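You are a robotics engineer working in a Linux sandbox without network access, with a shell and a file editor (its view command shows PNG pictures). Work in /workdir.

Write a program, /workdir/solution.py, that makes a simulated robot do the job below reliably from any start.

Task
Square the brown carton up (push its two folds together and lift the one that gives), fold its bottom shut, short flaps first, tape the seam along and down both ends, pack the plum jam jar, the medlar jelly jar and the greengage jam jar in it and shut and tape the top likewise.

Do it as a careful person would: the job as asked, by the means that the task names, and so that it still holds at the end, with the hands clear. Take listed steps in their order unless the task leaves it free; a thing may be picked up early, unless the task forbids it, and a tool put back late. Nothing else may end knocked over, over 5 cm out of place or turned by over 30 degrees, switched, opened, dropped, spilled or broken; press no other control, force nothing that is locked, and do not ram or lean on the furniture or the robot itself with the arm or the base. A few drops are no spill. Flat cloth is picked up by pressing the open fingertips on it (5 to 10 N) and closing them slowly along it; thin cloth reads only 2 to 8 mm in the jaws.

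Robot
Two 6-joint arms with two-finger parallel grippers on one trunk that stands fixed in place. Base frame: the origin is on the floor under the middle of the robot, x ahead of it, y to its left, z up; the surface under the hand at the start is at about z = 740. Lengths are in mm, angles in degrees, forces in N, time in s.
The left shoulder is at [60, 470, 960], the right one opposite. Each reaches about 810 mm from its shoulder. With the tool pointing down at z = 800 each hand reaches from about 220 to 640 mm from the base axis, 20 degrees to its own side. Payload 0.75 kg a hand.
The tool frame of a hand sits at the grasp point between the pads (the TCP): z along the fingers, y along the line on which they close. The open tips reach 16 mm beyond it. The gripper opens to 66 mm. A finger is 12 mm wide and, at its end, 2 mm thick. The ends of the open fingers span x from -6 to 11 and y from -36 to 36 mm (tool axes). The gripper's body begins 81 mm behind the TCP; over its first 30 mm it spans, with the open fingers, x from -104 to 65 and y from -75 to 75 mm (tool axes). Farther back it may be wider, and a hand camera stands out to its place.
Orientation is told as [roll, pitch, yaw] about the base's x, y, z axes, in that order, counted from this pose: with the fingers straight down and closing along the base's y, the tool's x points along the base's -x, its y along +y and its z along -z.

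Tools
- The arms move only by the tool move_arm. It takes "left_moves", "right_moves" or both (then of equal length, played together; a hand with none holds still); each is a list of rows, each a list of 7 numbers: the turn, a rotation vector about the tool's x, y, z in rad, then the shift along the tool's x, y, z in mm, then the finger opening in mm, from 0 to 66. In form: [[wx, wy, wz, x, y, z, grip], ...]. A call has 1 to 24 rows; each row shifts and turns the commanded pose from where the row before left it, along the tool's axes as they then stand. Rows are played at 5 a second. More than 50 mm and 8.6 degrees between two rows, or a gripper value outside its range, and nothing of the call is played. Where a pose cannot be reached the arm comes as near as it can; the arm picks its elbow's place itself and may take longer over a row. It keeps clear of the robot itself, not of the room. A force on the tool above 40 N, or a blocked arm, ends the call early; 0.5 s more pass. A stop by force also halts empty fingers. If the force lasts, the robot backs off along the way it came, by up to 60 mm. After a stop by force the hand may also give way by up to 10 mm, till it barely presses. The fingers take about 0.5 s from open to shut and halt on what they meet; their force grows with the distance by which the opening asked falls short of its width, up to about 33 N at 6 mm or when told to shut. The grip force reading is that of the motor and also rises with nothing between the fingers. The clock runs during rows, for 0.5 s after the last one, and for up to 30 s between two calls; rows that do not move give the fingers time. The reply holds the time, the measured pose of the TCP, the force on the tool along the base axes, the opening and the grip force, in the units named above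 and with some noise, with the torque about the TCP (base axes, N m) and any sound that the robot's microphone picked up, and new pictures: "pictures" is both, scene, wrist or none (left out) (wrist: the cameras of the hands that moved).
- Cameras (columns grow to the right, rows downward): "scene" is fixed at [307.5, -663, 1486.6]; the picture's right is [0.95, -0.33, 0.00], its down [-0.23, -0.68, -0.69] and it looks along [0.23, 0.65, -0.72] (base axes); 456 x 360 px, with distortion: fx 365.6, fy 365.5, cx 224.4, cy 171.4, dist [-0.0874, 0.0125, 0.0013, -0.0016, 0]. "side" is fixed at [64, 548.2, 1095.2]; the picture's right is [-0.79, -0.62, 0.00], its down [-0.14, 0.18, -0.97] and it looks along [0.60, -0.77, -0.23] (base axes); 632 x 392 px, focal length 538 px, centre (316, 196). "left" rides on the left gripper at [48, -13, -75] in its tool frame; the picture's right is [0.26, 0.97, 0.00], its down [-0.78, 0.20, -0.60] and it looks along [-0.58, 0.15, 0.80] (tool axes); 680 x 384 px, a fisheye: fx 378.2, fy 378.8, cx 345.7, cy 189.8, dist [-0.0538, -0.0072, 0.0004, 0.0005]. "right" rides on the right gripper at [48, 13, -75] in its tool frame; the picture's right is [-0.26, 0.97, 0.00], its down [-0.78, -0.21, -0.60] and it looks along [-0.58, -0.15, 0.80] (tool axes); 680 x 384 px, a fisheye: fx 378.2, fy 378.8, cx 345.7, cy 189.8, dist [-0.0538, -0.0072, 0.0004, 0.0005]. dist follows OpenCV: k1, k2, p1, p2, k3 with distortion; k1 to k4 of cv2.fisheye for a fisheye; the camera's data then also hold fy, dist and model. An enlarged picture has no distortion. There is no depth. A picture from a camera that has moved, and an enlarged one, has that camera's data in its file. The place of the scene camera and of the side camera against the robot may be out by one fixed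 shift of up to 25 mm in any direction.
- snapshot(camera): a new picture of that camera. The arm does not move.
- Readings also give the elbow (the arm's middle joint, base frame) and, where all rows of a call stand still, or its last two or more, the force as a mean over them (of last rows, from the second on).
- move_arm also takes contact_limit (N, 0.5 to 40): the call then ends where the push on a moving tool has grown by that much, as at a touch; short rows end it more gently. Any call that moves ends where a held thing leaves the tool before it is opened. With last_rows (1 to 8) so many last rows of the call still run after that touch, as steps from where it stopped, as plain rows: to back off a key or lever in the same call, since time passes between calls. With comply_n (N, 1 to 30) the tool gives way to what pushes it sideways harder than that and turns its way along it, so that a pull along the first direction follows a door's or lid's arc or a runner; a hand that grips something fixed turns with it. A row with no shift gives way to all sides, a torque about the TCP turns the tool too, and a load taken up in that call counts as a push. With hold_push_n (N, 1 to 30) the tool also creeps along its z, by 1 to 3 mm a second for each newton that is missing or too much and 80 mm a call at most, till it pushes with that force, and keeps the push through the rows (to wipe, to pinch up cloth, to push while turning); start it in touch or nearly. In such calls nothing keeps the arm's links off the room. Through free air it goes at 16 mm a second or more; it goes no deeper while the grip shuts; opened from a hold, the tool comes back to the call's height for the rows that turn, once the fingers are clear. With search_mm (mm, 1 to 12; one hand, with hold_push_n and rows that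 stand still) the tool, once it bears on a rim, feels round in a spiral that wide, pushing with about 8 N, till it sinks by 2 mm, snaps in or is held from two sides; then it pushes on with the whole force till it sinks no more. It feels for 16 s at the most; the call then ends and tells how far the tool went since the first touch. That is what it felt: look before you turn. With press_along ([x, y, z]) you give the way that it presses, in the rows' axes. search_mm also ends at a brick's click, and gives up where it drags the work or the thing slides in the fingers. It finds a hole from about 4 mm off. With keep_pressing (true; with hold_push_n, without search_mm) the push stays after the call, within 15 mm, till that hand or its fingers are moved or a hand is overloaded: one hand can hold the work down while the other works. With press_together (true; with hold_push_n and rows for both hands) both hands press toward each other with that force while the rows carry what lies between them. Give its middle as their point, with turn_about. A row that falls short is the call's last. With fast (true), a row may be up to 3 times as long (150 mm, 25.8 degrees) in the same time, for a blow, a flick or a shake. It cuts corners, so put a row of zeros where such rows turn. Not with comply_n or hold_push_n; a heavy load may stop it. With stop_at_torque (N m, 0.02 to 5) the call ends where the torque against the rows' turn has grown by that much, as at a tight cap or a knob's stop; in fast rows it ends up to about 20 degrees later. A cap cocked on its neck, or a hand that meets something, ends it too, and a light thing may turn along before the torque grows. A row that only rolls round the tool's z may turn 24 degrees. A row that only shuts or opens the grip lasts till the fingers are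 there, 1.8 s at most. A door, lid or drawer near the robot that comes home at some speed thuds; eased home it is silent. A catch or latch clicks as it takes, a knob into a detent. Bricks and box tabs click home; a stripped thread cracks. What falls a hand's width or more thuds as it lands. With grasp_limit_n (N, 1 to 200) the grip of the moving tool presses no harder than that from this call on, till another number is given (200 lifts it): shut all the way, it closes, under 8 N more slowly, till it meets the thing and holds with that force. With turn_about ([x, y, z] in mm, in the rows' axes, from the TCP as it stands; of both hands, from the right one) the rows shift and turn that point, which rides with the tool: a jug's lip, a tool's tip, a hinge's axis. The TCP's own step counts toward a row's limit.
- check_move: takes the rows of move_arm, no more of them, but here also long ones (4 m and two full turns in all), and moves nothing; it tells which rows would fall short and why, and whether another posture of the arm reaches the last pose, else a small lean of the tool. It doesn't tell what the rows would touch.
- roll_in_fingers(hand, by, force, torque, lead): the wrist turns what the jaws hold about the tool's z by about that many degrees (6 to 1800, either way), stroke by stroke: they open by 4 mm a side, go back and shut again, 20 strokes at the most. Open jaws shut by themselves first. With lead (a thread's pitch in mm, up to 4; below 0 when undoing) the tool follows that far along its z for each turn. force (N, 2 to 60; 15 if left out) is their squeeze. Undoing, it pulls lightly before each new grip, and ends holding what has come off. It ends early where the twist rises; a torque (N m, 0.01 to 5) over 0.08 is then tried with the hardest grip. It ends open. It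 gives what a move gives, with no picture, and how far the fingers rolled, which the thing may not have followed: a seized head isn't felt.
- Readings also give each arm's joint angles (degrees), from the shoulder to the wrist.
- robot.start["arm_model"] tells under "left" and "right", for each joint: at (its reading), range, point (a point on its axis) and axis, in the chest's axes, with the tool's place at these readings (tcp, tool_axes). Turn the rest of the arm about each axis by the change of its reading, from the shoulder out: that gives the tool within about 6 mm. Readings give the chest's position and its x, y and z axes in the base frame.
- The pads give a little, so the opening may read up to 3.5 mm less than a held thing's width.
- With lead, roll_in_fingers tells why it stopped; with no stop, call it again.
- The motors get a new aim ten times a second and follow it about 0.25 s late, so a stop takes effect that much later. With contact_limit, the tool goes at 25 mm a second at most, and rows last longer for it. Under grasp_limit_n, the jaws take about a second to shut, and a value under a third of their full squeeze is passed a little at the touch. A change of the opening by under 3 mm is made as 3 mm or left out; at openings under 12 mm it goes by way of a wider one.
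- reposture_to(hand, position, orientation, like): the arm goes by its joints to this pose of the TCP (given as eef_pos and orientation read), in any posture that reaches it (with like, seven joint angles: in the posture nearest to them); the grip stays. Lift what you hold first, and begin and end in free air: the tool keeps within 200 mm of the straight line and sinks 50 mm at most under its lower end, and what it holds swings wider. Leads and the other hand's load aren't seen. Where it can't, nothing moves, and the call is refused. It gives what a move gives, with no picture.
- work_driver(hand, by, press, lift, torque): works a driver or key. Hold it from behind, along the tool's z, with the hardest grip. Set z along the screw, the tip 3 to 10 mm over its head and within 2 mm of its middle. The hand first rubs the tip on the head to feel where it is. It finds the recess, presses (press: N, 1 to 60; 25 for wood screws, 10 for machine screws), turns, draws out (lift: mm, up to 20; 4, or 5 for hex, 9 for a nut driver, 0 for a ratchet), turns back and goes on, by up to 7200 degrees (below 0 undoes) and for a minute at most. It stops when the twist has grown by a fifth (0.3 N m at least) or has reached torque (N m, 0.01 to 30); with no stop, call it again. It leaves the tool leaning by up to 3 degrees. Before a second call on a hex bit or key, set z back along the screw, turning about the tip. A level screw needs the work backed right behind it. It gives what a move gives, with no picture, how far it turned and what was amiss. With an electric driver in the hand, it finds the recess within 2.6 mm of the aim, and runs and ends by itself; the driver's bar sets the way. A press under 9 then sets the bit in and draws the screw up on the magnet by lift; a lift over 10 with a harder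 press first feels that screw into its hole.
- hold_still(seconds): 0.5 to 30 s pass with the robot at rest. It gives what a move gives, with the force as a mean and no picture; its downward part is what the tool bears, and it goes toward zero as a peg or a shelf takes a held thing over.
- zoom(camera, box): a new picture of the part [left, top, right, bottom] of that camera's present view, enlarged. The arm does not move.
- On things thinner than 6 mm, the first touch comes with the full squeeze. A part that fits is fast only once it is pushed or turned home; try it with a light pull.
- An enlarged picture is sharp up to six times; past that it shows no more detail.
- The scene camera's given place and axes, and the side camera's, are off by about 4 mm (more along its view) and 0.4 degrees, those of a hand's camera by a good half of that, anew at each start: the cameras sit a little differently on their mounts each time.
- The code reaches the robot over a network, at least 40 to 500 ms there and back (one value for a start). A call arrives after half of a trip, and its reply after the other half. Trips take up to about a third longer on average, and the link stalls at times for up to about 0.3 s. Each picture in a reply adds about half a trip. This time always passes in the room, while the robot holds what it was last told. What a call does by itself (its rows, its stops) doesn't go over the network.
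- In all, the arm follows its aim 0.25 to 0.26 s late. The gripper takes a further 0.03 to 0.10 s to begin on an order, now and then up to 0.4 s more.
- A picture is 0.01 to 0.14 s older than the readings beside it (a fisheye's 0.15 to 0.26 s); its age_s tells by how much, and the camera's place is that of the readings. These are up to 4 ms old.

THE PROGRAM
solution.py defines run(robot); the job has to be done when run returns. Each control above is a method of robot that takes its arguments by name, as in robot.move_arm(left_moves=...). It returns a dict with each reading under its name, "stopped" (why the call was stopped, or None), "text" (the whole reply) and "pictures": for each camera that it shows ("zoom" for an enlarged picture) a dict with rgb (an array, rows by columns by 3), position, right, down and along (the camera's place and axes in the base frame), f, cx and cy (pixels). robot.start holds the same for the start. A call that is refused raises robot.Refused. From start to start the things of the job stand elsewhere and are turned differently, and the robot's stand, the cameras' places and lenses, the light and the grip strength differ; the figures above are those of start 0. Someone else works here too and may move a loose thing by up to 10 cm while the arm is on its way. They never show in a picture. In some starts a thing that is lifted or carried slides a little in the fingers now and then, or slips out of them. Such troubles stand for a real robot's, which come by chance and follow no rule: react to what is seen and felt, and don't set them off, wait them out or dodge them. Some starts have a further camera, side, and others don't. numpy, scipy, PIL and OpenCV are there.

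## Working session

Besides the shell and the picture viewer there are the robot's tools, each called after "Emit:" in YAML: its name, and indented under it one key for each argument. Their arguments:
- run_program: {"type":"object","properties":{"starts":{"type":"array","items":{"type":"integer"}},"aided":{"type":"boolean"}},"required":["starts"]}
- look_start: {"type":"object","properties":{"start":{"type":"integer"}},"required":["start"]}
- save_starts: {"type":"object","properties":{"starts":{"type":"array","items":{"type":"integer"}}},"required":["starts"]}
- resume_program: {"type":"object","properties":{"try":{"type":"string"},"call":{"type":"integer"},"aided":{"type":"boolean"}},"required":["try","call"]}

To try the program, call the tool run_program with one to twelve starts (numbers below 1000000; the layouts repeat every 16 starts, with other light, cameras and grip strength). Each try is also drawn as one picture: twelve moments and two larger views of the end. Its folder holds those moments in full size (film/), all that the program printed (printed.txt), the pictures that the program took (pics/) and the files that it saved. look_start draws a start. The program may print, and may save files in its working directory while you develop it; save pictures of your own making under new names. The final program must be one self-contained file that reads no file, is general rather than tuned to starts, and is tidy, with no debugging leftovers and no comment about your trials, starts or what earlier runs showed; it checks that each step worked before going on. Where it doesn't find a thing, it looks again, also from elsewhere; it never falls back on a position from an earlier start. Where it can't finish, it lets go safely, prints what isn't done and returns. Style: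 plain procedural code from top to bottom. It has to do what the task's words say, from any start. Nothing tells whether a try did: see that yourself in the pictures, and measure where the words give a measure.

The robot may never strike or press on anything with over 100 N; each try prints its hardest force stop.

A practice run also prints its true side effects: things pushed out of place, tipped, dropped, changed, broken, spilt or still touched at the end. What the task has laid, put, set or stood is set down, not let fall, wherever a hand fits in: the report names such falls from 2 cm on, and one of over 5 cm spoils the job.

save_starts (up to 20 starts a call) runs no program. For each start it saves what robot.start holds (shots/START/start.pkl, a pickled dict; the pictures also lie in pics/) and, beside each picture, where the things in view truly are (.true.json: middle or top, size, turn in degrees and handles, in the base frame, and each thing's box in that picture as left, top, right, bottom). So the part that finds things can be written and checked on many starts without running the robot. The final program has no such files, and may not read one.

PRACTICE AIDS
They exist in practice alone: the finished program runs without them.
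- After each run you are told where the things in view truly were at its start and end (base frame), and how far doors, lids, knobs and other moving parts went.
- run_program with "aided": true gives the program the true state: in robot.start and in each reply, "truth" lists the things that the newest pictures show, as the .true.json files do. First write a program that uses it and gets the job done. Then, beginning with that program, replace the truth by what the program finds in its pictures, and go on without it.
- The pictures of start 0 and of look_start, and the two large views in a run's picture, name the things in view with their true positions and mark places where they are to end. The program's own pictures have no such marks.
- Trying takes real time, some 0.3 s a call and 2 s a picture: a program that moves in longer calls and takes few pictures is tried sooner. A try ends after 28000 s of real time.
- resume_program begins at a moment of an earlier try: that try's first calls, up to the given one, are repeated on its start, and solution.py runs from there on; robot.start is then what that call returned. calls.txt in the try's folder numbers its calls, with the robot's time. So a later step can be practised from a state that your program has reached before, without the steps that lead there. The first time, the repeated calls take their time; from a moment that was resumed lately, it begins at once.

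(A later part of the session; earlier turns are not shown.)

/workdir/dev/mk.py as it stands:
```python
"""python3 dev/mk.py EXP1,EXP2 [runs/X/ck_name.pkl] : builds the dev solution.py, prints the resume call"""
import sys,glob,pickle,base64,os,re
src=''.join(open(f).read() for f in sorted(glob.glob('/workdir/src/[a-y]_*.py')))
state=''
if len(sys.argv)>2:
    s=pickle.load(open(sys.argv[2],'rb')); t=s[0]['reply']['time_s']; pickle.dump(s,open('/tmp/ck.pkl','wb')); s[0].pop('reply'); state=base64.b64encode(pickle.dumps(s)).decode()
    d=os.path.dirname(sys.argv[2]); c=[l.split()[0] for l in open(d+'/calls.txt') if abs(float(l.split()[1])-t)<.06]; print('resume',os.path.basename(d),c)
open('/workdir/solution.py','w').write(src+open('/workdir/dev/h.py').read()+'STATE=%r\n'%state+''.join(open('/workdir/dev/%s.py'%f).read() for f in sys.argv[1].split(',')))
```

```bash
cd /workdir; cat src/e_box.py src/f_flaps.py src/g_jars.py
```

```text
# ---------------------------------------------------------------- the standing carton

WORK_BEARING, PACK_BEARING, PACK_PLACE = -27, 0, vec(370, 50, 0)
HALF_HEIGHT = 48 + CARD / 2


def work_place():
    """Where both arms reach the carton well, and the tape gun stays clear of the leaflet."""
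    return vec(np.clip(S.back - 160, 342, 360), -108, 0)


def seam():
    """The level direction of the seam, away from the robot, and the direction to its left."""
    along = unit(level(S.box.axes[:, 0]))
    along = along * np.sign(along @ heading(WORK_BEARING))
    return along, np.cross(Z, along)


def upper_flap(side):
    return max(WALLS, key=lambda wall: wall_frame(S.box, wall)[2] @ side), upper_end(S.box)


def crease(side):
    return hinge(S.box, *upper_flap(side))


def flap_angle(side):
    return S.box.flaps.get(upper_flap(side), 0)


def set_flaps(angle, *sides):
    S.box.flaps.update({upper_flap(side): angle for side in sides})
    put_carton(S.box)


def lead_by_flap(place, bearing):
    """Takes the open carton by an upright long flap and leads it to a place."""
    box, (along, left) = S.box, seam()
    spot = on_flap(crease(-left), flap_angle(-left), 48, -CARD / 2)
    swing, start = wrap(bearing - azimuth(along)), level(box.middle)

    def pose(axes, share, height):
        W = turn(Z * swing * share)
        return start + (place - start) * share + W @ (spot - start) + Z * height, W @ axes

    choices = [tool_axes(-Z, camera) for camera in (along, -along)]
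    number, q = posture("right", [[pose(axes, 0, 60)] + [pose(axes, t, 0) for t in (0, .5, 1)] for axes in choices], 36, but=["carton"])
    axes = choices[number]
    travel("right", q, 36)
    recheck("right")
    go("right", pose(axes, 0, 30))
    settle("right")
    go("right", pose(axes, 0, 0), speed=10)
    take_hold("right", "carton")
    go("right", *[pose(axes, t, 5) for t in np.linspace(0, 1, 7)], speed=10, spin=3)
    settle("right")
    go("right", pose(axes, 1, 0))
    let_go("right", 36)
    go("right", pose(axes, 1, 60))
    put_carton(carton(place + Z * box.middle[2], turn(Z * swing) @ box.axes, box.square, box.flaps))
    survey()


def carry_box(place, bearing, overturn=False):
    """Takes the carton between both hands' fingertips and slides it to a place, or turns it over on the way."""
    box, (along, left) = S.box, seam()
    swing, first = wrap(bearing - azimuth(along)), 0 if overturn else 180
    start, landed = box.middle + along * 20 - Z * 16 * cos(first), place + Z * (TABLE + HALF_HEIGHT if overturn else box.middle[2])
    end = landed + Z * 16 - heading(bearing) * 20 * cos(first)

    def pose(hand, middle, roll, yaw, slant, gap=0):
        W, lean = turn(Z * yaw), 10 * cos(roll)
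        out, up = W @ left * SIDE[hand], W @ turn(left * (roll + slant)) @ Z
        return middle + out * (WIDTH / 2 + CARD + 1 + gap), tool_axes(-out * cos(lean) - up * sin(lean), up)

    def way(sense):
        steps = [(start + (end - start) * t, sense * (first + (180 - first) * t), swing * t) for t in np.linspace(0, 1, 13)]
        return steps[:1] + [(level(p) + Z * 912, *angles) for p, *angles in steps] + [(end + Z * 8, *steps[-1][1:])] if overturn else steps

    slants, senses = (0, 18, -18), (1, -1)
    for sense in senses:
        try:
            chosen = {h: posture(h, [[pose(h, *step, slant) for step in way(sense)] for slant in slants], but=["carton"], other=NOWHERE)
                      for h in HANDS}
            break
        except Trouble:
            if sense == senses[-1]:
                raise
    steps = way(sense)

    def both(step, gap=0, force=0):
        return {h: (pose(h, *step, slants[chosen[h][0]], gap), 66, -turn(Z * step[2]) @ left * SIDE[h] * force) for h in HANDS}

    for hand in HANDS:
        travel(hand, joints_for(hand, both(steps[0], 30)[hand][0], flip_of(chosen[hand][1]))[0], 66)
    recheck(*HANDS)
    carried_box = carton(landed, turn(Z * swing) @ turn(left * (180 - first)) @ box.axes, box.square, box.flaps)
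    S.maybe = [carried_box]
    glide(both(steps[0], 6))
    settle(*HANDS)
    glide(both(steps[0], 0, 1), both(steps[0], 0, 10), speed=3)
    for step in steps[1:]:
        glide(both(step, 0, 10), speed=10, spin=4)
        for hand in HANDS:
            correct(hand, 2, .6)
    last = steps[-1][1:]
    glide(both((end - Z * 2, *last), 0, 10), speed=3)
    truth("carried")  #D
    slacken(*HANDS)
    glide(both((end, *last)), both((end + Z * 5, *last), 30), speed=6)
    put_carton(carried_box)
    S.maybe = [box]
    survey()


def stand_at(place, bearing, end):
    """Sees to it that the carton stands at a place with its top (end 1) or its bottom (end -1) up."""
    for k in range(6):
        tube = max(S.box.flaps.values(), default=0) < 35
        if not standing(S.box) and tube:
            square_up()
            upend()
        elif not standing(S.box):
            break
        elif upper_end(S.box) != end:
            carry_box(place, bearing, True)
        elif max(norm(level(S.box.middle - place)), 2 * abs(wrap(bearing - azimuth(seam()[0])))) < 15 - 3 * min(S.tries, 2) + 2 * k:
            return
        else:
            (lead_by_flap if tube else carry_box)(place, bearing)
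    raise Trouble("the carton does not stand as it should")


# ---------------------------------------------------------------- folding the flaps

def short_pusher(hand, angle, above=2, height=0):
    """The waypoint at which a fingertip bears on a short flap: the right's on the far one, the left's on the near one.

    The fingers are apart at first, so that the pad grips the card and the walls cannot skew away.
    """
    along, left = seam()
    line = crease(-SIDE[hand] * along)
    out, opening = line[2], np.interp(angle, (63, 84), (30, 0))
    axes = leaning(out, 40, np.cross(out, Z)) if hand == "left" else leaning(turn(Z * -15) @ out, 28, np.cross(Z, out))
    aside, inward = 4 - 40 * out @ left, -axes[:, 1] * np.sign(axes[:, 1] @ out)
    return goal(hand, (on_flap(line, angle, 54 - angle / 14, above) + left * aside + inward * opening / 2 + Z * height, axes), opening)


def holder(tilt, s, height):
    """The right hand's pose in the gap between the short flaps, leaning toward the far one by tilt."""
    along, left = seam()
    axes = turn(left * tilt) @ leaning(-left, 15 - .7 * tilt, left)
    return S.box.middle + along * s - left * 22 + Z * (44.5 + height), axes


def fold_short_flaps():
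    """Pushes both short flaps over at once, so that the carton stays where it is, and creases them."""
    def both(*step):
        return short_pusher("left", *step) | short_pusher("right", *step)

    for hand in HANDS:
        way = [short_pusher(hand, *step)[hand][0] for step in ((0, 14, 50), (0,), (105,))]
        travel(hand, posture(hand, [way + [holder(26, 0, -12), holder(0, 0, -12)] * (hand == "right")], 30, but=["carton"])[1], 30)
    recheck(*HANDS)
    glide(both(0, 12, 25))
    settle(*HANDS)
    glide(both(0, 10))
    force_through(*map(both, np.linspace(0, 105, 11)), both(105), speed=6)
    truth("short held")  #D
    slacken("right")
    force_through(both(88), both(88))


def wedge_short_flaps():
    """The right fingertips slide off the far flap's edge and sink. Spread between both edges, the fingers keep both flaps down."""
    along, left = seam()
    for tilt, s, height, opening in ((26, 32, 4, 0), (26, 17, -7, 0), (26, 3, -12, 0), (26, -5, -12, 28),
                                     (20, -5, -12, 37), (13, -5, -12, 45), (6, 0, -12, 49), (0, 0, -12, 53)):
        force_through(goal("right", holder(tilt, s, height), opening, along * tilt / 12 * (opening > 0)) | goal("left"), speed=4, spin=3)
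    if S.reply["right_ft_force"][2] > 17:
        raise Trouble("a short flap jams")
    grip("right", min(width("right") + 3, 53))
    slacken("left")
    glide(short_pusher("left", 88, 12), speed=10)
    shift("left", Z * 45 - along * 45, speed=10)
    truth("wedged")  #D
    set_flaps(90, along, -along)


def fold_long_flaps(wedged):
    """The left hand folds the left flap and backs that wall with its other finger, while the right one folds the right flap."""
    along, left = seam()

    def fork(angle, above, axes):
        return on_flap(crease(left), angle, 46, above) + unit(left - Z) * 33, axes

    def pusher(angle, above):
        return on_flap(crease(-left), angle, 54, above), leaning(-left, 42, left)

    choices = [leaning(left, 45, camera) for camera in (along, -along)]
    ways = [[moved(fork(0, 30, axes), Z * 20), fork(0, 0, axes), fork(90, 0, axes)] for axes in choices]
    number, q = posture("left", ways, but=["carton"])
    travel("left", q, 66)
    go("left", fork(0, 15, choices[number]))
    settle("left")
    force_through(*[goal("left", fork(min(angle, 90), 1, choices[number])) for angle in range(0, 111, 10)], speed=6)
    truth("left long")  #D
    set_flaps(90, left)
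    if wedged:
        slacken("right")
        grip("right", 36)
        go("right", holder(0, 0, 85))
    travel("right", posture("right", [[moved(pusher(0, 35), Z * 20), pusher(0, 0), pusher(90, 0)]], 0, but=["carton"])[1], 0)
    go("right", pusher(0, 15))
    settle("right")
    force_through(*[goal("right", pusher(min(angle, 90), 1.5)) | goal("left") for angle in range(0, 111, 10)], speed=6)
    truth("right long")  #D
    slacken(*HANDS)
    glide({hand: (moved(aimed(hand), Z * 60 + left * SIDE[hand] * 45), None, None) for hand in HANDS})
    set_flaps(50, left, -left)
    set_flaps(88, along, -along)


def flap_shapes():
    """The carton as it may be after folding some of its upper flaps."""
    along, left = seam()
    keys = [upper_flap(side) for side in (along, -along, left, -left)]
    return [carton(S.box.middle, S.box.axes, S.box.square, {**S.box.flaps, **dict(zip(keys, angles))})
            for angles in ((88, 88, 50, 50), (88, 88, 50, 0), (88, 88, 0, 50), (62, 62, 0, 0), (0, 0, 0, 0))]


def shut_flaps(end):
    stand_at(work_place(), WORK_BEARING, end)
    along, left = seam()
    S.maybe, wedged = flap_shapes(), max(flap_angle(left), flap_angle(-left)) < 30
    if wedged:
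        fold_short_flaps()
        wedge_short_flaps()
    fold_long_flaps(wedged)
    survey(8, 12)
    if min(flap_angle(left), flap_angle(-left)) < 35 or min(flap_angle(along), flap_angle(-along)) < 70:
        raise Trouble("the flaps are not folded")


# ---------------------------------------------------------------- the jars

PARKING = [vec(x, y, TABLE) for x, y in ((590, 400), (500, 400), (545, 315), (500, 490), (590, 490), (630, 310), (410, 480))]
HANDOVER = [vec(x, y, TABLE) for x, y in ((440, 60), (360, 100), (520, 60), (330, 20), (450, 150), (520, 170))]

# A jar's place in the carton (along the seam, to its left), the hand camera's bearing from the seam and the tool's lean.
SLOTS = ((-20, 38, 290, 15), (27, 0, 120, 10), (-20, -38, 70, 20))

# How the tool may lean from the axis of a jar that stands, and of one that has tipped over.
LEANS = {True: (15, 25, 35, 45, 55), False: (55, 45, 65, 80, 95, 110, 125, 135)}


def jar_at(place, yaw=None):
    """The pose of the foot of a jar that stands at a place, or lies there with its lid toward yaw."""
    if yaw is None:
        return level(place) + Z * TABLE, np.eye(3)
    return level(place) + Z * (TABLE + JAR_RADIUS) - heading(yaw) * JAR_HEIGHT / 2, tool_axes(heading(yaw), Z)


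def jar_middle(jar):
    return jar[0] + jar[1] @ Z * JAR_HEIGHT / 2


def upright(jar):
    return bool(jar[1][2, 2] > .5)


def put_jar(name, jar):
    S.jars[name], S.things[name] = jar, [(jar_middle(jar), jar[1], vec(JAR_RADIUS, JAR_RADIUS, JAR_HEIGHT / 2))]


def find_jar(views, name, lying):
    """The jar's pose, if the views show it standing or lying as asked near where it was."""
    marks, yaws = (lying_jar_marks(name), range(0, 360, 15)) if lying else (jar_marks(name), [0])
    place, yaw, score = search(views, marks, jar_middle(S.jars[name]), 130 + 40 * len(views), yaws, 3)

    def jar(x):
        return jar_at(place + vec(*x[:2], 0), yaw + x[2] if lying else None)

    x, _, share = fit_outline(views, lambda view, x: (view, solids(jar(x), JAR_PARTS)), vec(8, 8, 12), (16, 10, 6, 4, 2.5, 1.5))
    note(name, jar_middle(jar(x)), lying and yaw + x[2], score, share)  #D
    return jar(x) if score > .5 and share > (.85 if lying else .7) else None


def lid_way(hand, jar):
    """The direction of a lying jar's lid. Of its two ends, only that is chequered."""
    middle, (up, across, axis) = jar_middle(jar), jar[1].T
    near = axis * np.sign(axis @ (SHOULDER[hand] - middle))
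    face(hand, middle, azimuth(near), 48, 270)
    view = look(hand)
    disc = np.vstack([ring(STILL, radius, 2 * radius) for radius in (5, 10, 15)]) @ np.array([up, across, axis])
    light = sample(view.light, project(view, middle + near * JAR_HEIGHT / 2 + disc))
    note("   checks", np.abs(np.diff(light)).mean())  #D
    return near if np.abs(np.diff(light)).mean() > .05 else -near


def locate_jar(hand, name, bearings=(None, 180, 120, 240)):
    """Finds a jar anew, from where the hand stands or else from farther off. Tells whether it is about where it was."""
    views, before = [], S.jars[name]
    for bearing in bearings:
        if bearing:
            face(hand, jar_middle(before), bearing, 68, 380)
        views.append(look(hand))
        jar = find_jar(views, name, False) or (len(views) > upright(before) and find_jar(views, name, True))
        if jar:
            same = norm(jar_middle(jar) - jar_middle(before)) < 25 and abs(jar[1][:, 2] @ before[1][:, 2]) > .9
            put_jar(name, jar)
            if not upright(jar):
                lid = before[1][:, 2] if same else lid_way(hand, jar)
                put_jar(name, jar_at(jar_middle(jar), azimuth(jar[1][:, 2] * (jar[1][:, 2] @ lid))))
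            return same
    raise Trouble("the %s is not to be seen" % name)


def jar_pose(jar, spin, lean):
    """The pose that holds a jar by its lid, or by its body where the tool leans far from its axis toward the camera."""
    axes = jar[1] @ turn(Z * spin)
    return jar[0] + axes @ (Z * 52 - vec(7, 0, 17) * ramp(lean, 20, 45)), axes @ turn(Y * lean) @ tool_axes(-Z, X)


def over(pose, height, aside=0):
    """A pose raised without moving the fingers sideways, and drawn aside so that the camera sees the place."""
    x, y, z = pose[1].T
    return moved(pose, unit(Z - y * y[2]) * height + (unit(level(x)) - 2 * level(z)) * aside)


def jar_posture(hand, name, jar, lean, height, aside, opening):
    """The spin about a jar's axis at which a hand comes down best on it, and its joint angles at a height over it."""
    poses = {spin: jar_pose(jar, spin, lean) for spin in range(0, 360, 15)}
    spins = [spin for spin, pose in poses.items() if block_gap(carried(hand_balls(hand, 66), pose), FIXED) > 4]
    ways = [[over(poses[spin], *step) for step in ((height, aside), (height,), (-3,))] for spin in spins]
    number, q = posture(hand, ways, opening, but=[name], least=2, spare=6)
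    return spins[number], q


def plan_pick(hand, name, leans):
    jar = S.jars[name]
    return first_that_works(lambda lean: jar_posture(hand, name, jar, lean, 70, 30, 66), leans or LEANS[upright(jar)])


def pick_jar(hand, name, leans=None):
    """Takes a jar and lifts it off the table, at the first of the leans that the arm can. Returns that."""
    for _ in range(3):
        lean, (spin, q) = plan_pick(hand, name, leans)
        travel(hand, q, 66)
        settle(hand)
        stayed = locate_jar(hand, name)
        pose = jar_pose(S.jars[name], spin, lean)
        if stayed and min(joints_for(hand, over(pose, z), flip_of(q))[1] for z in (0, 45)) > 3:
            break
    else:
        raise Trouble("the %s does not stay in reach" % name)
    if norm(S.aim[hand] - q) > 1:
        travel(hand, q, 66)
    go(hand, over(pose, 45), over(pose, 22))
    settle(hand)
    go(hand, pose, speed=8)
    settle(hand)
    if norm(lag(hand)) > 7:
        raise Trouble("the fingers do not go down round the %s" % name)
    take_hold(hand, "jar")
    del S.things[name]
    foot, axes = S.jars[name]
    S.taken, S.weight[hand] = (name, spin, lean), 1.5
    S.load[hand] = np.array([[*(foot + axes @ Z * z - pose[0]) @ pose[1], 28] for z in (24, 40)])
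    go(hand, moved(pose, Z * 25), speed=8)
    return lean


def set_jar_down(hand, jar, spin):
    name, _, lean = S.taken
    pose = jar_pose(jar, spin, lean)
    travel(hand, posture(hand, [[moved(pose, Z * 25), pose]], 48)[1], pace=.6)
    settle(hand)
    go(hand, moved(pose, -Z * 3), speed=4)
    let_go(hand, 66)
    put_jar(name, jar)
    go(hand, over(pose, 50))


def move_jar(hand, name, spots):
    """Takes a jar to a free spot. One that cannot be stood up from its hold is laid there with its lid toward the left arm."""
    rest(OTHER[hand])
    lean = pick_jar(hand, name)
    others = [block for blocks in S.things.values() for block in blocks]
    spots = [foot for foot in spots if block_gap(np.r_[foot + Z * 30, JAR_RADIUS][None], others) > 28]
    places = [jar_at(foot, None if lean < 70 else azimuth(SHOULDER["left"] - foot) + swing) for swing in (0, 60, -60) for foot in spots]
    jar, (spin, _) = first_that_works(lambda jar: jar_posture(hand, name, jar, lean, 25, 0, 48), places)
    set_jar_down(hand, jar, spin)


def park_jars():
    """Stands the jars that are not yet packed aside, where the left hand reaches them."""
    def distance(name):
        return norm(level(S.jars[name][0] - SHOULDER["left"]))

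    def parked(name):
        x, y, _ = S.jars[name][0]
        return upright(S.jars[name]) and y > 295 and x + y > 780 and distance(name) < 610

    loose = [name for name in JARS if name not in S.packed]
    for name in loose * bool(S.tries):
        locate_jar("left", name, (180, 120, 240))
    for _ in range(12):
        astray = sorted((name for name in loose if not parked(name)), key=distance)
        if not astray:
            return rest(*HANDS)
        choices = [(hand, name) for hand in HANDS for name in astray if hand == "right" or distance(name) < 720]
        hand, name = first_that_works(lambda choice: plan_pick(*choice, None), choices)[0]
        move_jar(hand, name, S.parking if hand == "left" else HANDOVER)
        rest("right")
    raise Trouble("the jars do not stay aside")


def pack_jar(name, slot):
    along, left = seam()
    s, w, bearing, lean = slot
    floor = level(S.box.middle) + Z * (TABLE + 2 * CARD)
    pose = jar_pose((floor + along * s + left * w, np.eye(3)), azimuth(along) + bearing, lean)
    inward = (floor - pose[0]) * vec(.3, .3, 0)
    pick_jar("left", name, [lean])
    back = turn(np.cross(Z, unit(level(SHOULDER["left"] - floor))) * 10)
    way = [(pose[0] + inward + Z * 178, back @ pose[1]), moved(pose, inward + Z * 95), moved(pose, Z * 72), pose]
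    travel("left", posture("left", [way], 48, but=["carton"])[1], pace=.6)
    settle("left")
    recheck("right")
    go("left", *way[1:3], speed=10)
    settle("left")
    go("left", moved(pose, Z * 10), speed=6)
    settle("left")
    go("left", moved(pose, -Z * 2), speed=3)
    truth("in", ("scene",), ["left"])  #D
    let_go("left", 58)
    S.packed.append(name)
    go("left", *way[2::-1], speed=12)


def look_for_packed_jars():
    """Lists the jars whose lids show in the carton from above."""
    views = []
    for bearing in (60, 150):
        face("left", S.box.middle, bearing, 85, 330)
        views.append(look("left"))
        found = {name: search(views, jar_marks(name, 2 * CARD)[:3], S.box.middle, 110, step=3) for name in JARS}
        note("inside", found)  #D
        seen = [name for name, (place, _, score) in found.items()
                if score > .3 and (np.abs((place - level(S.box.middle)) @ S.box.axes) < vec(LENGTH / 2, 50, WIDTH / 2)).all()]
        if set(seen) >= set(S.packed):
            break
    S.packed = seen
    for name in seen:
        S.things.pop(name, None)


def pack_jars():
    stand_at(PACK_PLACE, PACK_BEARING, 1)
    if S.tries:
        look_for_packed_jars()
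    park_jars()
    face("right", S.box.middle, -100, 45, 470)
    for name, slot in zip(JARS, SLOTS):
        if name not in S.packed:
            pack_jar(name, slot)
    look_for_packed_jars()
    if len(S.packed) < len(JARS):
        raise Trouble("not all jars are in the carton")
    survey(8, 10)
```

```bash
cd /workdir; python3 dev/mk.py yt; cp -r src /tmp/src_071
```

```text
(no output)
```

Emit:
run_program:
  starts: [0,6,9,13,17,20,23,27]
  aided: true

```text
start 0: the program ran to its end; ended at 2409 s after 1509 calls; force stops 0; side effects: none; picture: runs/071_start0/film.png
truly, at the start (base frame, mm): brown carton middle [497.0, -119.0, 742.0], turned -86.0 degrees; plum jam jar middle [435.0, 91.0, 772.0], turned 158.0 degrees; brown carton inside top [455.0, -122.0, 813.0], turned -86.0 degrees; medlar jelly jar middle [532.0, 63.0, 772.0], turned 121.0 degrees; greengage jam jar middle [642.0, 91.0, 772.0], turned 161.0 degrees; brown carton left bottom flap middle [415.0, -94.0, 748.0], turned to 0.0 degrees (shut 90.0, open 0.0); brown carton front bottom flap middle [413.0, -125.0, 742.0], turned to 0.0 degrees (shut 90.0, open 0.0); brown carton back bottom flap middle [423.0, -264.0, 751.0], turned to 0.0 degrees (shut 90.0, open 0.0); brown carton left wall middle [495.0, -89.0, 748.0], turned to 2.0 degrees (shut 90.0, open 0.0); brown carton right bottom flap middle [429.0, -294.0, 744.0], turned to -0.0 degrees (shut 90.0, open 0.0); brown carton back wall middle [507.0, -258.0, 751.0], turned to 178.0 degrees (shut 90.0, open 0.0); brown carton right wall middle [509.0, -288.0, 744.0], turned to 2.0 degrees (shut 90.0, open 0.0); brown carton left top flap middle [574.0, -83.0, 748.0], turned to 0.0 degrees (shut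 90.0, open 0.0); brown carton front top flap middle [580.0, -112.0, 742.0], turned to 0.0 degrees (shut 90.0, open 0.0); brown carton back top flap middle [591.0, -252.0, 751.0], turned to 0.0 degrees (shut 90.0, open 0.0)
truly, at the end (base frame, mm): brown carton middle [334.0, -186.0, 790.0], turned 152.0 degrees
truly, parts that move: brown carton left bottom flap turns from 90 (shut) to 0 (open) degrees: 0 at the start, -4 to 102.8 on the way, 89.7 at the end; brown carton front bottom flap turns from 90 (shut) to 0 (open) degrees: 0 at the start, 0 to 90.4 on the way, 90 at the end; brown carton back bottom flap turns from 90 (shut) to 0 (open) degrees: 0 at the start, -0.1 to 90.3 on the way, 90 at the end; brown carton left wall turns from 90 (shut) to 0 (open) degrees: 2 at the start, 2 to 135 on the way, 89.7 at the end; brown carton right bottom flap turns from 90 (shut) to 0 (open) degrees: -0 at the start, -0 to 106.3 on the way, 89.7 at the end; brown carton back wall turns from 90 (shut) to 0 (open) degrees: 178 at the start, 45 to 178 on the way, 90.3 at the end; brown carton right wall turns from 90 (shut) to 0 (open) degrees: 2 at the start, 2 to 135 on the way, 89.7 at the end; brown carton left top flap turns from 90 (shut) to 0 (open) degrees: 0 at the start, 0 to 104.2 on the way, 90 at the end
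Trouble: the tape does not cover the seam and both ends.
Trouble: the carton is not where it was.
Trouble: the tape does not cover the seam and both ends.
Trouble: the tape does not cover the seam and both ends.
Trouble: the left arm cannot reach.
Trouble: the left arm cannot reach.
Trouble: the left arm cannot reach.
Trouble: the left arm cannot reach.
Trouble: the left arm cannot reach.
Trouble: the left arm cannot reach.
Not done: tape its top, put the tape gun back.

start 6: the program ran to its end; ended at 2153 s after 1392 calls; force stops 0; side effects: none; picture: runs/071_start6/film.png
truly, at the start (base frame, mm): brown carton middle [268.0, -156.0, 742.0], turned -92.0 degrees; plum jam jar middle [379.0, 238.0, 772.0], turned -120.0 degrees; brown carton inside top [226.0, -154.0, 813.0], turned -92.0 degrees; medlar jelly jar middle [323.0, 158.0, 772.0], turned -87.0 degrees; greengage jam jar middle [417.0, 37.0, 772.0], turned 110.0 degrees; brown carton left top flap middle [349.0, -129.0, 748.0], turned to 0.0 degrees (shut 90.0, open 0.0); brown carton left wall middle [270.0, -126.0, 748.0], turned to 2.0 degrees (shut 90.0, open 0.0); brown carton front top flap middle [352.0, -159.0, 742.0], turned to 0.0 degrees (shut 90.0, open 0.0); brown carton left bottom flap middle [190.0, -122.0, 748.0], turned to 0.0 degrees (shut 90.0, open 0.0); brown carton back top flap middle [347.0, -299.0, 751.0], turned to 0.0 degrees (shut 90.0, open 0.0); brown carton back wall middle [263.0, -295.0, 751.0], turned to 178.0 degrees (shut 90.0, open 0.0); brown carton front bottom flap middle [185.0, -152.0, 742.0], turned to 0.0 degrees (shut 90.0, open 0.0); brown carton right top flap middle [342.0, -329.0, 744.0], turned to -0.0 degrees (shut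 90.0, open 0.0); brown carton right wall middle [262.0, -326.0, 744.0], turned to 2.0 degrees (shut 90.0, open 0.0); leaflet middle [610.0, -202.0, 873.0], turned -86.0 degrees; brown carton back bottom flap middle [179.0, -292.0, 751.0], turned to 0.0 degrees (shut 90.0, open 0.0)
truly, at the end (base frame, mm): brown carton middle [315.0, -172.0, 790.0], turned 153.0 degrees; plum jam jar middle [348.0, -61.0, 778.0], turned -6.0 degrees; medlar jelly jar middle [365.0, -125.0, 778.0], turned 93.0 degrees
truly, parts that move: brown carton left top flap turns from 90 (shut) to 0 (open) degrees: 0 at the start, 0 to 103.4 on the way, 87.1 at the end; brown carton left wall turns from 90 (shut) to 0 (open) degrees: 2 at the start, 2 to 135 on the way, 89.2 at the end; brown carton front top flap turns from 90 (shut) to 0 (open) degrees: 0 at the start, -5.9 to 90 on the way, 46.4 at the end; brown carton left bottom flap turns from 90 (shut) to 0 (open) degrees: 0 at the start, -4.4 to 103.9 on the way, 89.7 at the end; brown carton back top flap turns from 90 (shut) to 0 (open) degrees: 0 at the start, -2.6 to 90.6 on the way, 51.9 at the end; brown carton back wall turns from 90 (shut) to 0 (open) degrees: 178 at the start, 45 to 178 on the way, 90.8 at the end; brown carton front bottom flap turns from 90 (shut) to 0 (open) degrees: 0 at the start, -0.6 to 90.4 on the way, 90 at the end; brown carton right top flap turns from 90 (shut) to 0 (open) degrees: -0 at the start, -0 to 102.8 on the way, 87.5 at the end
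Trouble: a hand is blocked.
Trouble: the tape gun has slipped out of the fingers.
Trouble: the carton is not where it was.
Trouble: the carton is not where it was.
Trouble: the carton is not where it was.
Trouble: the carton is not where it was.
Trouble: the fingers have missed the jar.
Trouble: the jar has slipped out of the fingers.
Trouble: the tape gun is not to be seen.
Trouble: the tape gun is not to be seen.
Trouble: the tape gun is not to be seen.
Trouble: the tape gun is not to be seen.
Trouble: the tape gun is not to be seen.
Trouble: the tape gun is not to be seen.
Trouble: the tape gun is not to be seen.
Trouble: the tape gun is not to be seen.
Not done: tape its top, put the tape gun back.

start 9: the program ran to its end; ended at 1848 s after 1140 calls; force stops 0; side effects: none; picture: runs/071_start9/film.png
truly, at the start (base frame, mm): brown carton middle [405.0, -180.0, 742.0], turned -90.0 degrees; plum jam jar middle [334.0, 20.0, 772.0], turned 50.0 degrees; brown carton inside top [363.0, -180.0, 813.0], turned -90.0 degrees; medlar jelly jar middle [402.0, 155.0, 772.0], turned -104.0 degrees; greengage jam jar middle [612.0, -48.0, 772.0], turned 80.0 degrees; brown carton left wall middle [405.0, -150.0, 748.0], turned to 2.0 degrees (shut 90.0, open 0.0); brown carton left bottom flap middle [325.0, -150.0, 748.0], turned to 0.0 degrees (shut 90.0, open 0.0); brown carton front bottom flap middle [321.0, -180.0, 742.0], turned to 0.0 degrees (shut 90.0, open 0.0); brown carton left top flap middle [485.0, -150.0, 748.0], turned to 0.0 degrees (shut 90.0, open 0.0); brown carton back wall middle [405.0, -320.0, 751.0], turned to 178.0 degrees (shut 90.0, open 0.0); brown carton front top flap middle [489.0, -180.0, 742.0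], turned to 0.0 degrees (shut 90.0, open 0.0); brown carton back bottom flap middle [321.0, -320.0, 751.0], turned to 0.0 degrees (shut 90.0, open 0.0); brown carton back top flap middle [489.0, -320.0, 751.0], turned to 0.0 degrees (shut 90.0, open 0.0); brown carton right wall middle [405.0, -350.0, 744.0], turned to 2.0 degrees (shut 90.0, open 0.0); brown carton right bottom flap middle [325.0, -350.0, 744.0], turned to -0.0 degrees (shut 90.0, open 0.0); brown carton right top flap middle [485.0, -350.0, 744.0], turned to -0.0 degrees (shut 90.0, open 0.0)
truly, at the end (base frame, mm): brown carton middle [326.0, -185.0, 790.0], turned 152.0 degrees
truly, parts that move: brown carton left wall turns from 90 (shut) to 0 (open) degrees: 2 at the start, 2 to 135 on the way, 89.9 at the end; brown carton left bottom flap turns from 90 (shut) to 0 (open) degrees: 0 at the start, -4.4 to 101.3 on the way, 89.7 at the end; brown carton front bottom flap turns from 90 (shut) to 0 (open) degrees: 0 at the start, 0 to 90.3 on the way, 90 at the end; brown carton left top flap turns from 90 (shut) to 0 (open) degrees: 0 at the start, 0 to 106.4 on the way, 90 at the end; brown carton back wall turns from 90 (shut) to 0 (open) degrees: 178 at the start, 45 to 178 on the way, 90.1 at the end; brown carton front top flap turns from 90 (shut) to 0 (open) degrees: 0 at the start, -1.2 to 90.4 on the way, 90.2 at the end; brown carton back bottom flap turns from 90 (shut) to 0 (open) degrees: 0 at the start, -0.1 to 90.3 on the way, 90 at the end; brown carton back top flap turns from 90 (shut) to 0 (open) degrees: 0 at the start, -3.2 to 90.4 on the way, 90.3 at the end
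Trouble: the fingers have missed the jar.
Trouble: the tape does not cover the seam and both ends.
Trouble: the tape does not cover the seam and both ends.
The carton is packed and taped.

start 13: the program ran to its end; ended at 2909 s after 1669 calls; force stops 0; side effects: none; picture: runs/071_start13/film.png
truly, at the start (base frame, mm): brown carton middle [359.0, -215.0, 742.0], turned -6.0 degrees; plum jam jar middle [404.0, -14.0, 772.0], turned 19.0 degrees; brown carton inside top [354.0, -256.0, 813.0], turned -6.0 degrees; medlar jelly jar middle [434.0, 85.0, 772.0], turned -146.0 degrees; greengage jam jar middle [553.0, 38.0, 772.0], turned -20.0 degrees; brown carton back bottom flap middle [488.0, -314.0, 751.0], turned to 0.0 degrees (shut 90.0, open 0.0); red tape gun middle [405.0, -503.0, 769.0], turned -7.0 degrees; brown carton right bottom flap middle [519.0, -313.0, 744.0], turned to -0.0 degrees (shut 90.0, open 0.0); brown carton front bottom flap middle [349.0, -298.0, 742.0], turned to 0.0 degrees (shut 90.0, open 0.0); brown carton left bottom flap middle [320.0, -291.0, 748.0], turned to 0.0 degrees (shut 90.0, open 0.0); brown carton back wall middle [498.0, -230.0, 751.0], turned to 178.0 degrees (shut 90.0, open 0.0); brown carton left top flap middle [338.0, -132.0, 748.0], turned to 0.0 degrees (shut 90.0, open 0.0); brown carton front top flap middle [368.0, -131.0, 742.0], turned to 0.0 degrees (shut 90.0, open 0.0); brown carton left wall middle [329.0, -211.0, 748.0], turned to 2.0 degrees (shut 90.0, open 0.0); brown carton back top flap middle [507.0, -147.0, 751.0], turned to 0.0 degrees (shut 90.0, open 0.0); leaflet middle [746.0, -266.0, 873.0], turned -80.0 degrees
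truly, at the end (base frame, mm): brown carton middle [335.0, -180.0, 790.0], turned 152.0 degrees
truly, parts that move: brown carton back bottom flap turns from 90 (shut) to 0 (open) degrees: 0 at the start, -2.3 to 90.5 on the way, 90 at the end; brown carton right bottom flap turns from 90 (shut) to 0 (open) degrees: -0 at the start, -0.1 to 104.2 on the way, 89.7 at the end; brown carton front bottom flap turns from 90 (shut) to 0 (open) degrees: 0 at the start, -1.9 to 90.4 on the way, 90 at the end; brown carton left bottom flap turns from 90 (shut) to 0 (open) degrees: 0 at the start, -4.3 to 108.7 on the way, 89.7 at the end; brown carton back wall turns from 90 (shut) to 0 (open) degrees: 178 at the start, 45 to 178 on the way, 91.2 at the end; brown carton left top flap turns from 90 (shut) to 0 (open) degrees: 0 at the start, 0 to 107.5 on the way, 90 at the end; brown carton front top flap turns from 90 (shut) to 0 (open) degrees: 0 at the start, -0.9 to 90.4 on the way, 90.2 at the end; brown carton left wall turns from 90 (shut) to 0 (open) degrees: 2 at the start, 2 to 135 on the way, 88.8 at the end
Trouble: the fingers have missed the jar.
Trouble: the tape does not cover the seam and both ends.
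Trouble: the tape does not cover the seam and both ends.
Trouble: the tape does not cover the seam and both ends.
Trouble: the tape does not cover the seam and both ends.
Trouble: the tape does not cover the seam and both ends.
Trouble: the left arm cannot reach.
Trouble: the left arm cannot reach.
The carton is packed and taped.

start 17: the program ran to its end; ended at 1585 s after 926 calls; force stops 0; side effects: none; picture: runs/071_start17/film.png
truly, at the start (base frame, mm): brown carton middle [379.0, -160.0, 742.0], turned -85.0 degrees; plum jam jar middle [295.0, 57.0, 772.0], turned -99.0 degrees; brown carton inside top [337.0, -163.0, 813.0], turned -85.0 degrees; medlar jelly jar middle [396.0, 198.0, 772.0], turned 4.0 degrees; greengage jam jar middle [448.0, 3.0, 772.0], turned -42.0 degrees; brown carton back wall middle [391.0, -299.0, 751.0], turned to 178.0 degrees (shut 90.0, open 0.0); brown carton back bottom flap middle [307.0, -306.0, 751.0], turned to 0.0 degrees (shut 90.0, open 0.0); brown carton left wall middle [376.0, -130.0, 748.0], turned to 2.0 degrees (shut 90.0, open 0.0); brown carton front bottom flap middle [295.0, -167.0, 742.0], turned to 0.0 degrees (shut 90.0, open 0.0); brown carton left bottom flap middle [297.0, -137.0, 748.0], turned to 0.0 degrees (shut 90.0, open 0.0); brown carton back top flap middle [474.0, -292.0, 751.0], turned to 0.0 degrees (shut 90.0, open 0.0); brown carton left top flap middle [456.0, -123.0, 748.0], turned to 0.0 degrees (shut 90.0, open 0.0); brown carton front top flap middle [463.0, -153.0, 742.0], turned to 0.0 degrees (shut 90.0, open 0.0); leaflet middle [701.0, -163.0, 873.0], turned -98.0 degrees
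truly, at the end (base frame, mm): brown carton middle [327.0, -175.0, 790.0], turned 152.0 degrees
truly, parts that move: brown carton back wall turns from 90 (shut) to 0 (open) degrees: 178 at the start, 45 to 178 on the way, 91.3 at the end; brown carton back bottom flap turns from 90 (shut) to 0 (open) degrees: 0 at the start, -0.1 to 90.4 on the way, 90 at the end; brown carton left wall turns from 90 (shut) to 0 (open) degrees: 2 at the start, 2 to 135 on the way, 88.7 at the end; brown carton front bottom flap turns from 90 (shut) to 0 (open) degrees: 0 at the start, 0 to 90.4 on the way, 90 at the end; brown carton left bottom flap turns from 90 (shut) to 0 (open) degrees: 0 at the start, -4.5 to 107 on the way, 89.7 at the end; brown carton back top flap turns from 90 (shut) to 0 (open) degrees: 0 at the start, -2.8 to 90.5 on the way, 90.3 at the end; brown carton left top flap turns from 90 (shut) to 0 (open) degrees: 0 at the start, 0 to 106.6 on the way, 90 at the end; brown carton front top flap turns from 90 (shut) to 0 (open) degrees: 0 at the start, -0.9 to 90.4 on the way, 90.2 at the end
Trouble: the jar has slipped out of the fingers.
The carton is packed and taped.

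start 20: the program ran to its end; ended at 2693 s after 1528 calls; force stops 0; side effects: none; picture: runs/071_start20/film.png
truly, at the start (base frame, mm): brown carton middle [395.0, 4.0, 742.0], turned -79.0 degrees; plum jam jar middle [576.0, 185.0, 772.0], turned -12.0 degrees; brown carton inside top [353.0, -4.0, 813.0], turned -79.0 degrees; medlar jelly jar middle [343.0, 278.0, 772.0], turned -140.0 degrees; greengage jam jar middle [433.0, 246.0, 772.0], turned 154.0 degrees; brown carton left bottom flap middle [310.0, 18.0, 748.0], turned to 0.0 degrees (shut 90.0, open 0.0); brown carton front bottom flap middle [312.0, -12.0, 742.0], turned to 0.0 degrees (shut 90.0, open 0.0); brown carton left wall middle [389.0, 33.0, 748.0], turned to 2.0 degrees (shut 90.0, open 0.0); brown carton back bottom flap middle [339.0, -149.0, 751.0], turned to 0.0 degrees (shut 90.0, open 0.0); brown carton back wall middle [421.0, -134.0, 751.0], turned to 178.0 degrees (shut 90.0, open 0.0); brown carton right bottom flap middle [348.0, -178.0, 744.0], turned to -0.0 degrees (shut 90.0, open 0.0); brown carton left top flap middle [467.0, 49.0, 748.0], turned to 0.0 degrees (shut 90.0, open 0.0); brown carton front top flap middle [477.0, 20.0, 742.0], turned to 0.0 degrees (shut 90.0, open 0.0); brown carton back top flap middle [503.0, -118.0, 751.0], turned to 0.0 degrees (shut 90.0, open 0.0)
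truly, at the end (base frame, mm): brown carton middle [336.0, -179.0, 790.0], turned 152.0 degrees
truly, parts that move: brown carton left bottom flap turns from 90 (shut) to 0 (open) degrees: 0 at the start, -4.4 to 103.8 on the way, 89.7 at the end; brown carton front bottom flap turns from 90 (shut) to 0 (open) degrees: 0 at the start, -0.6 to 90.4 on the way, 90 at the end; brown carton left wall turns from 90 (shut) to 0 (open) degrees: 2 at the start, 2 to 135 on the way, 89.8 at the end; brown carton back bottom flap turns from 90 (shut) to 0 (open) degrees: 0 at the start, -1 to 90.3 on the way, 90 at the end; brown carton back wall turns from 90 (shut) to 0 (open) degrees: 178 at the start, 45 to 178 on the way, 90.2 at the end; brown carton right bottom flap turns from 90 (shut) to 0 (open) degrees: -0 at the start, -0 to 104.7 on the way, 89.7 at the end; brown carton left top flap turns from 90 (shut) to 0 (open) degrees: 0 at the start, 0 to 102.2 on the way, 90 at the end; brown carton front top flap turns from 90 (shut) to 0 (open) degrees: 0 at the start, -4.7 to 90.4 on the way, 90.2 at the end
Trouble: a hand is blocked.
Trouble: a hand is blocked.
Trouble: a hand is blocked.
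Trouble: the tape does not cover the seam and both ends.
Trouble: the tape does not cover the seam and both ends.
The carton is packed and taped.

start 23: the program ran to its end; ended at 4311 s after 2116 calls; force stops 0; side effects: none; picture: runs/071_start23/film.png
truly, at the start (base frame, mm): plum jam jar middle [353.0, 208.0, 772.0], turned -123.0 degrees; brown carton inside top [455.0, -174.0, 813.0], turned -118.0 degrees; medlar jelly jar middle [597.0, -11.0, 772.0], turned 117.0 degrees; greengage jam jar middle [318.0, 62.0, 772.0], turned 75.0 degrees; brown carton back bottom flap middle [352.0, -278.0, 751.0], turned to 0.0 degrees (shut 90.0, open 0.0); brown carton front bottom flap middle [418.0, -155.0, 742.0], turned to 0.0 degrees (shut 90.0, open 0.0); brown carton left bottom flap middle [436.0, -130.0, 748.0], turned to 0.0 degrees (shut 90.0, open 0.0); brown carton right bottom flap middle [342.0, -307.0, 744.0], turned to -0.0 degrees (shut 90.0, open 0.0); brown carton back wall middle [426.0, -318.0, 751.0], turned to 178.0 degrees (shut 90.0, open 0.0); brown carton left wall middle [506.0, -168.0, 748.0], turned to 2.0 degrees (shut 90.0, open 0.0); brown carton back top flap middle [500.0, -357.0, 751.0], turned to 0.0 degrees (shut 90.0, open 0.0); brown carton left top flap middle [577.0, -205.0, 748.0], turned to 0.0 degrees (shut 90.0, open 0.0); brown carton front top flap middle [566.0, -234.0, 742.0], turned to 0.0 degrees (shut 90.0, open 0.0)
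truly, at the end (base frame, mm): brown carton middle [327.0, -178.0, 790.0], turned 149.0 degrees
truly, parts that move: brown carton back bottom flap turns from 90 (shut) to 0 (open) degrees: 0 at the start, 0 to 90.5 on the way, 90 at the end; brown carton front bottom flap turns from 90 (shut) to 0 (open) degrees: 0 at the start, -0.1 to 90.4 on the way, 90 at the end; brown carton left bottom flap turns from 90 (shut) to 0 (open) degrees: 0 at the start, -4.4 to 105.3 on the way, 89.7 at the end; brown carton right bottom flap turns from 90 (shut) to 0 (open) degrees: -0 at the start, -0 to 107.8 on the way, 89.7 at the end; brown carton back wall turns from 90 (shut) to 0 (open) degrees: 178 at the start, 45 to 178 on the way, 89.9 at the end; brown carton left wall turns from 90 (shut) to 0 (open) degrees: 2 at the start, 2 to 135 on the way, 90.1 at the end; brown carton back top flap turns from 90 (shut) to 0 (open) degrees: 0 at the start, -3.5 to 90.4 on the way, 90.3 at the end; brown carton left top flap turns from 90 (shut) to 0 (open) degrees: 0 at the start, 0 to 105.6 on the way, 90 at the end
Trouble: the tape does not cover the seam and both ends.
Trouble: the tape does not cover the seam and both ends.
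Trouble: the tape does not cover the seam and both ends.
Trouble: the tape does not cover the seam and both ends.
Trouble: the jar has slipped out of the fingers.
Trouble: the jar has slipped out of the fingers.
Trouble: the tape does not cover the seam and both ends.
Trouble: the tape does not cover the seam and both ends.
Trouble: the tape does not cover the seam and both ends.
Trouble: the left arm cannot reach.
Trouble: the left arm cannot reach.
Trouble: the left arm cannot reach.
Trouble: the left arm cannot reach.
Trouble: the left arm cannot reach.
Not done: tape its top, put the tape gun back.

start 27: the program ran to its end; ended at 1918 s after 994 calls; force stops 0; side effects: jam medlar was dropped, not set down; picture: runs/071_start27/film.png
truly, at the start (base frame, mm): brown carton middle [463.0, -119.0, 742.0], turned -82.0 degrees; plum jam jar middle [545.0, 98.0, 772.0], turned -124.0 degrees; brown carton inside top [421.0, -125.0, 813.0], turned -82.0 degrees; medlar jelly jar middle [399.0, 36.0, 772.0], turned -115.0 degrees; greengage jam jar middle [354.0, 118.0, 772.0], turned 81.0 degrees; brown carton back bottom flap middle [398.0, -269.0, 751.0], turned to 0.0 degrees (shut 90.0, open 0.0); brown carton back wall middle [482.0, -258.0, 751.0], turned to 178.0 degrees (shut 90.0, open 0.0); brown carton right bottom flap middle [406.0, -298.0, 744.0], turned to -0.0 degrees (shut 90.0, open 0.0); brown carton right wall middle [485.0, -288.0, 744.0], turned to 2.0 degrees (shut 90.0, open 0.0); brown carton front bottom flap middle [380.0, -130.0, 742.0], turned to 0.0 degrees (shut 90.0, open 0.0); brown carton left bottom flap middle [380.0, -100.0, 748.0], turned to 0.0 degrees (shut 90.0, open 0.0); brown carton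 back top flap middle [565.0, -247.0, 751.0], turned to 0.0 degrees (shut 90.0, open 0.0); brown carton left wall middle [459.0, -89.0, 748.0], turned to 2.0 degrees (shut 90.0, open 0.0); brown carton right top flap middle [565.0, -277.0, 744.0], turned to -0.0 degrees (shut 90.0, open 0.0); brown carton front top flap middle [546.0, -108.0, 742.0], turned to 0.0 degrees (shut 90.0, open 0.0); brown carton left top flap middle [539.0, -79.0, 748.0], turned to 0.0 degrees (shut 90.0, open 0.0)
truly, at the end (base frame, mm): brown carton middle [322.0, -179.0, 790.0], turned 153.0 degrees; medlar jelly jar middle [529.0, 115.0, 765.0], turned -49.0 degrees
truly, parts that move: brown carton back bottom flap turns from 90 (shut) to 0 (open) degrees: 0 at the start, -0.5 to 90.3 on the way, 90 at the end; brown carton back wall turns from 90 (shut) to 0 (open) degrees: 178 at the start, 45 to 178 on the way, 90.5 at the end; brown carton right bottom flap turns from 90 (shut) to 0 (open) degrees: -0 at the start, -0 to 106.2 on the way, 89.7 at the end; brown carton right wall turns from 90 (shut) to 0 (open) degrees: 2 at the start, 2 to 135 on the way, 89.5 at the end; brown carton front bottom flap turns from 90 (shut) to 0 (open) degrees: 0 at the start, -1.5 to 90.3 on the way, 90 at the end; brown carton left bottom flap turns from 90 (shut) to 0 (open) degrees: 0 at the start, -3 to 110.2 on the way, 89.7 at the end; brown carton back top flap turns from 90 (shut) to 0 (open) degrees: 0 at the start, -3 to 90.4 on the way, 90.3 at the end; brown carton left wall turns from 90 (shut) to 0 (open) degrees: 2 at the start, 2 to 135 on the way, 89.5 at the end
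Trouble: the jar has slipped out of the fingers.
The carton is packed and taped.
```

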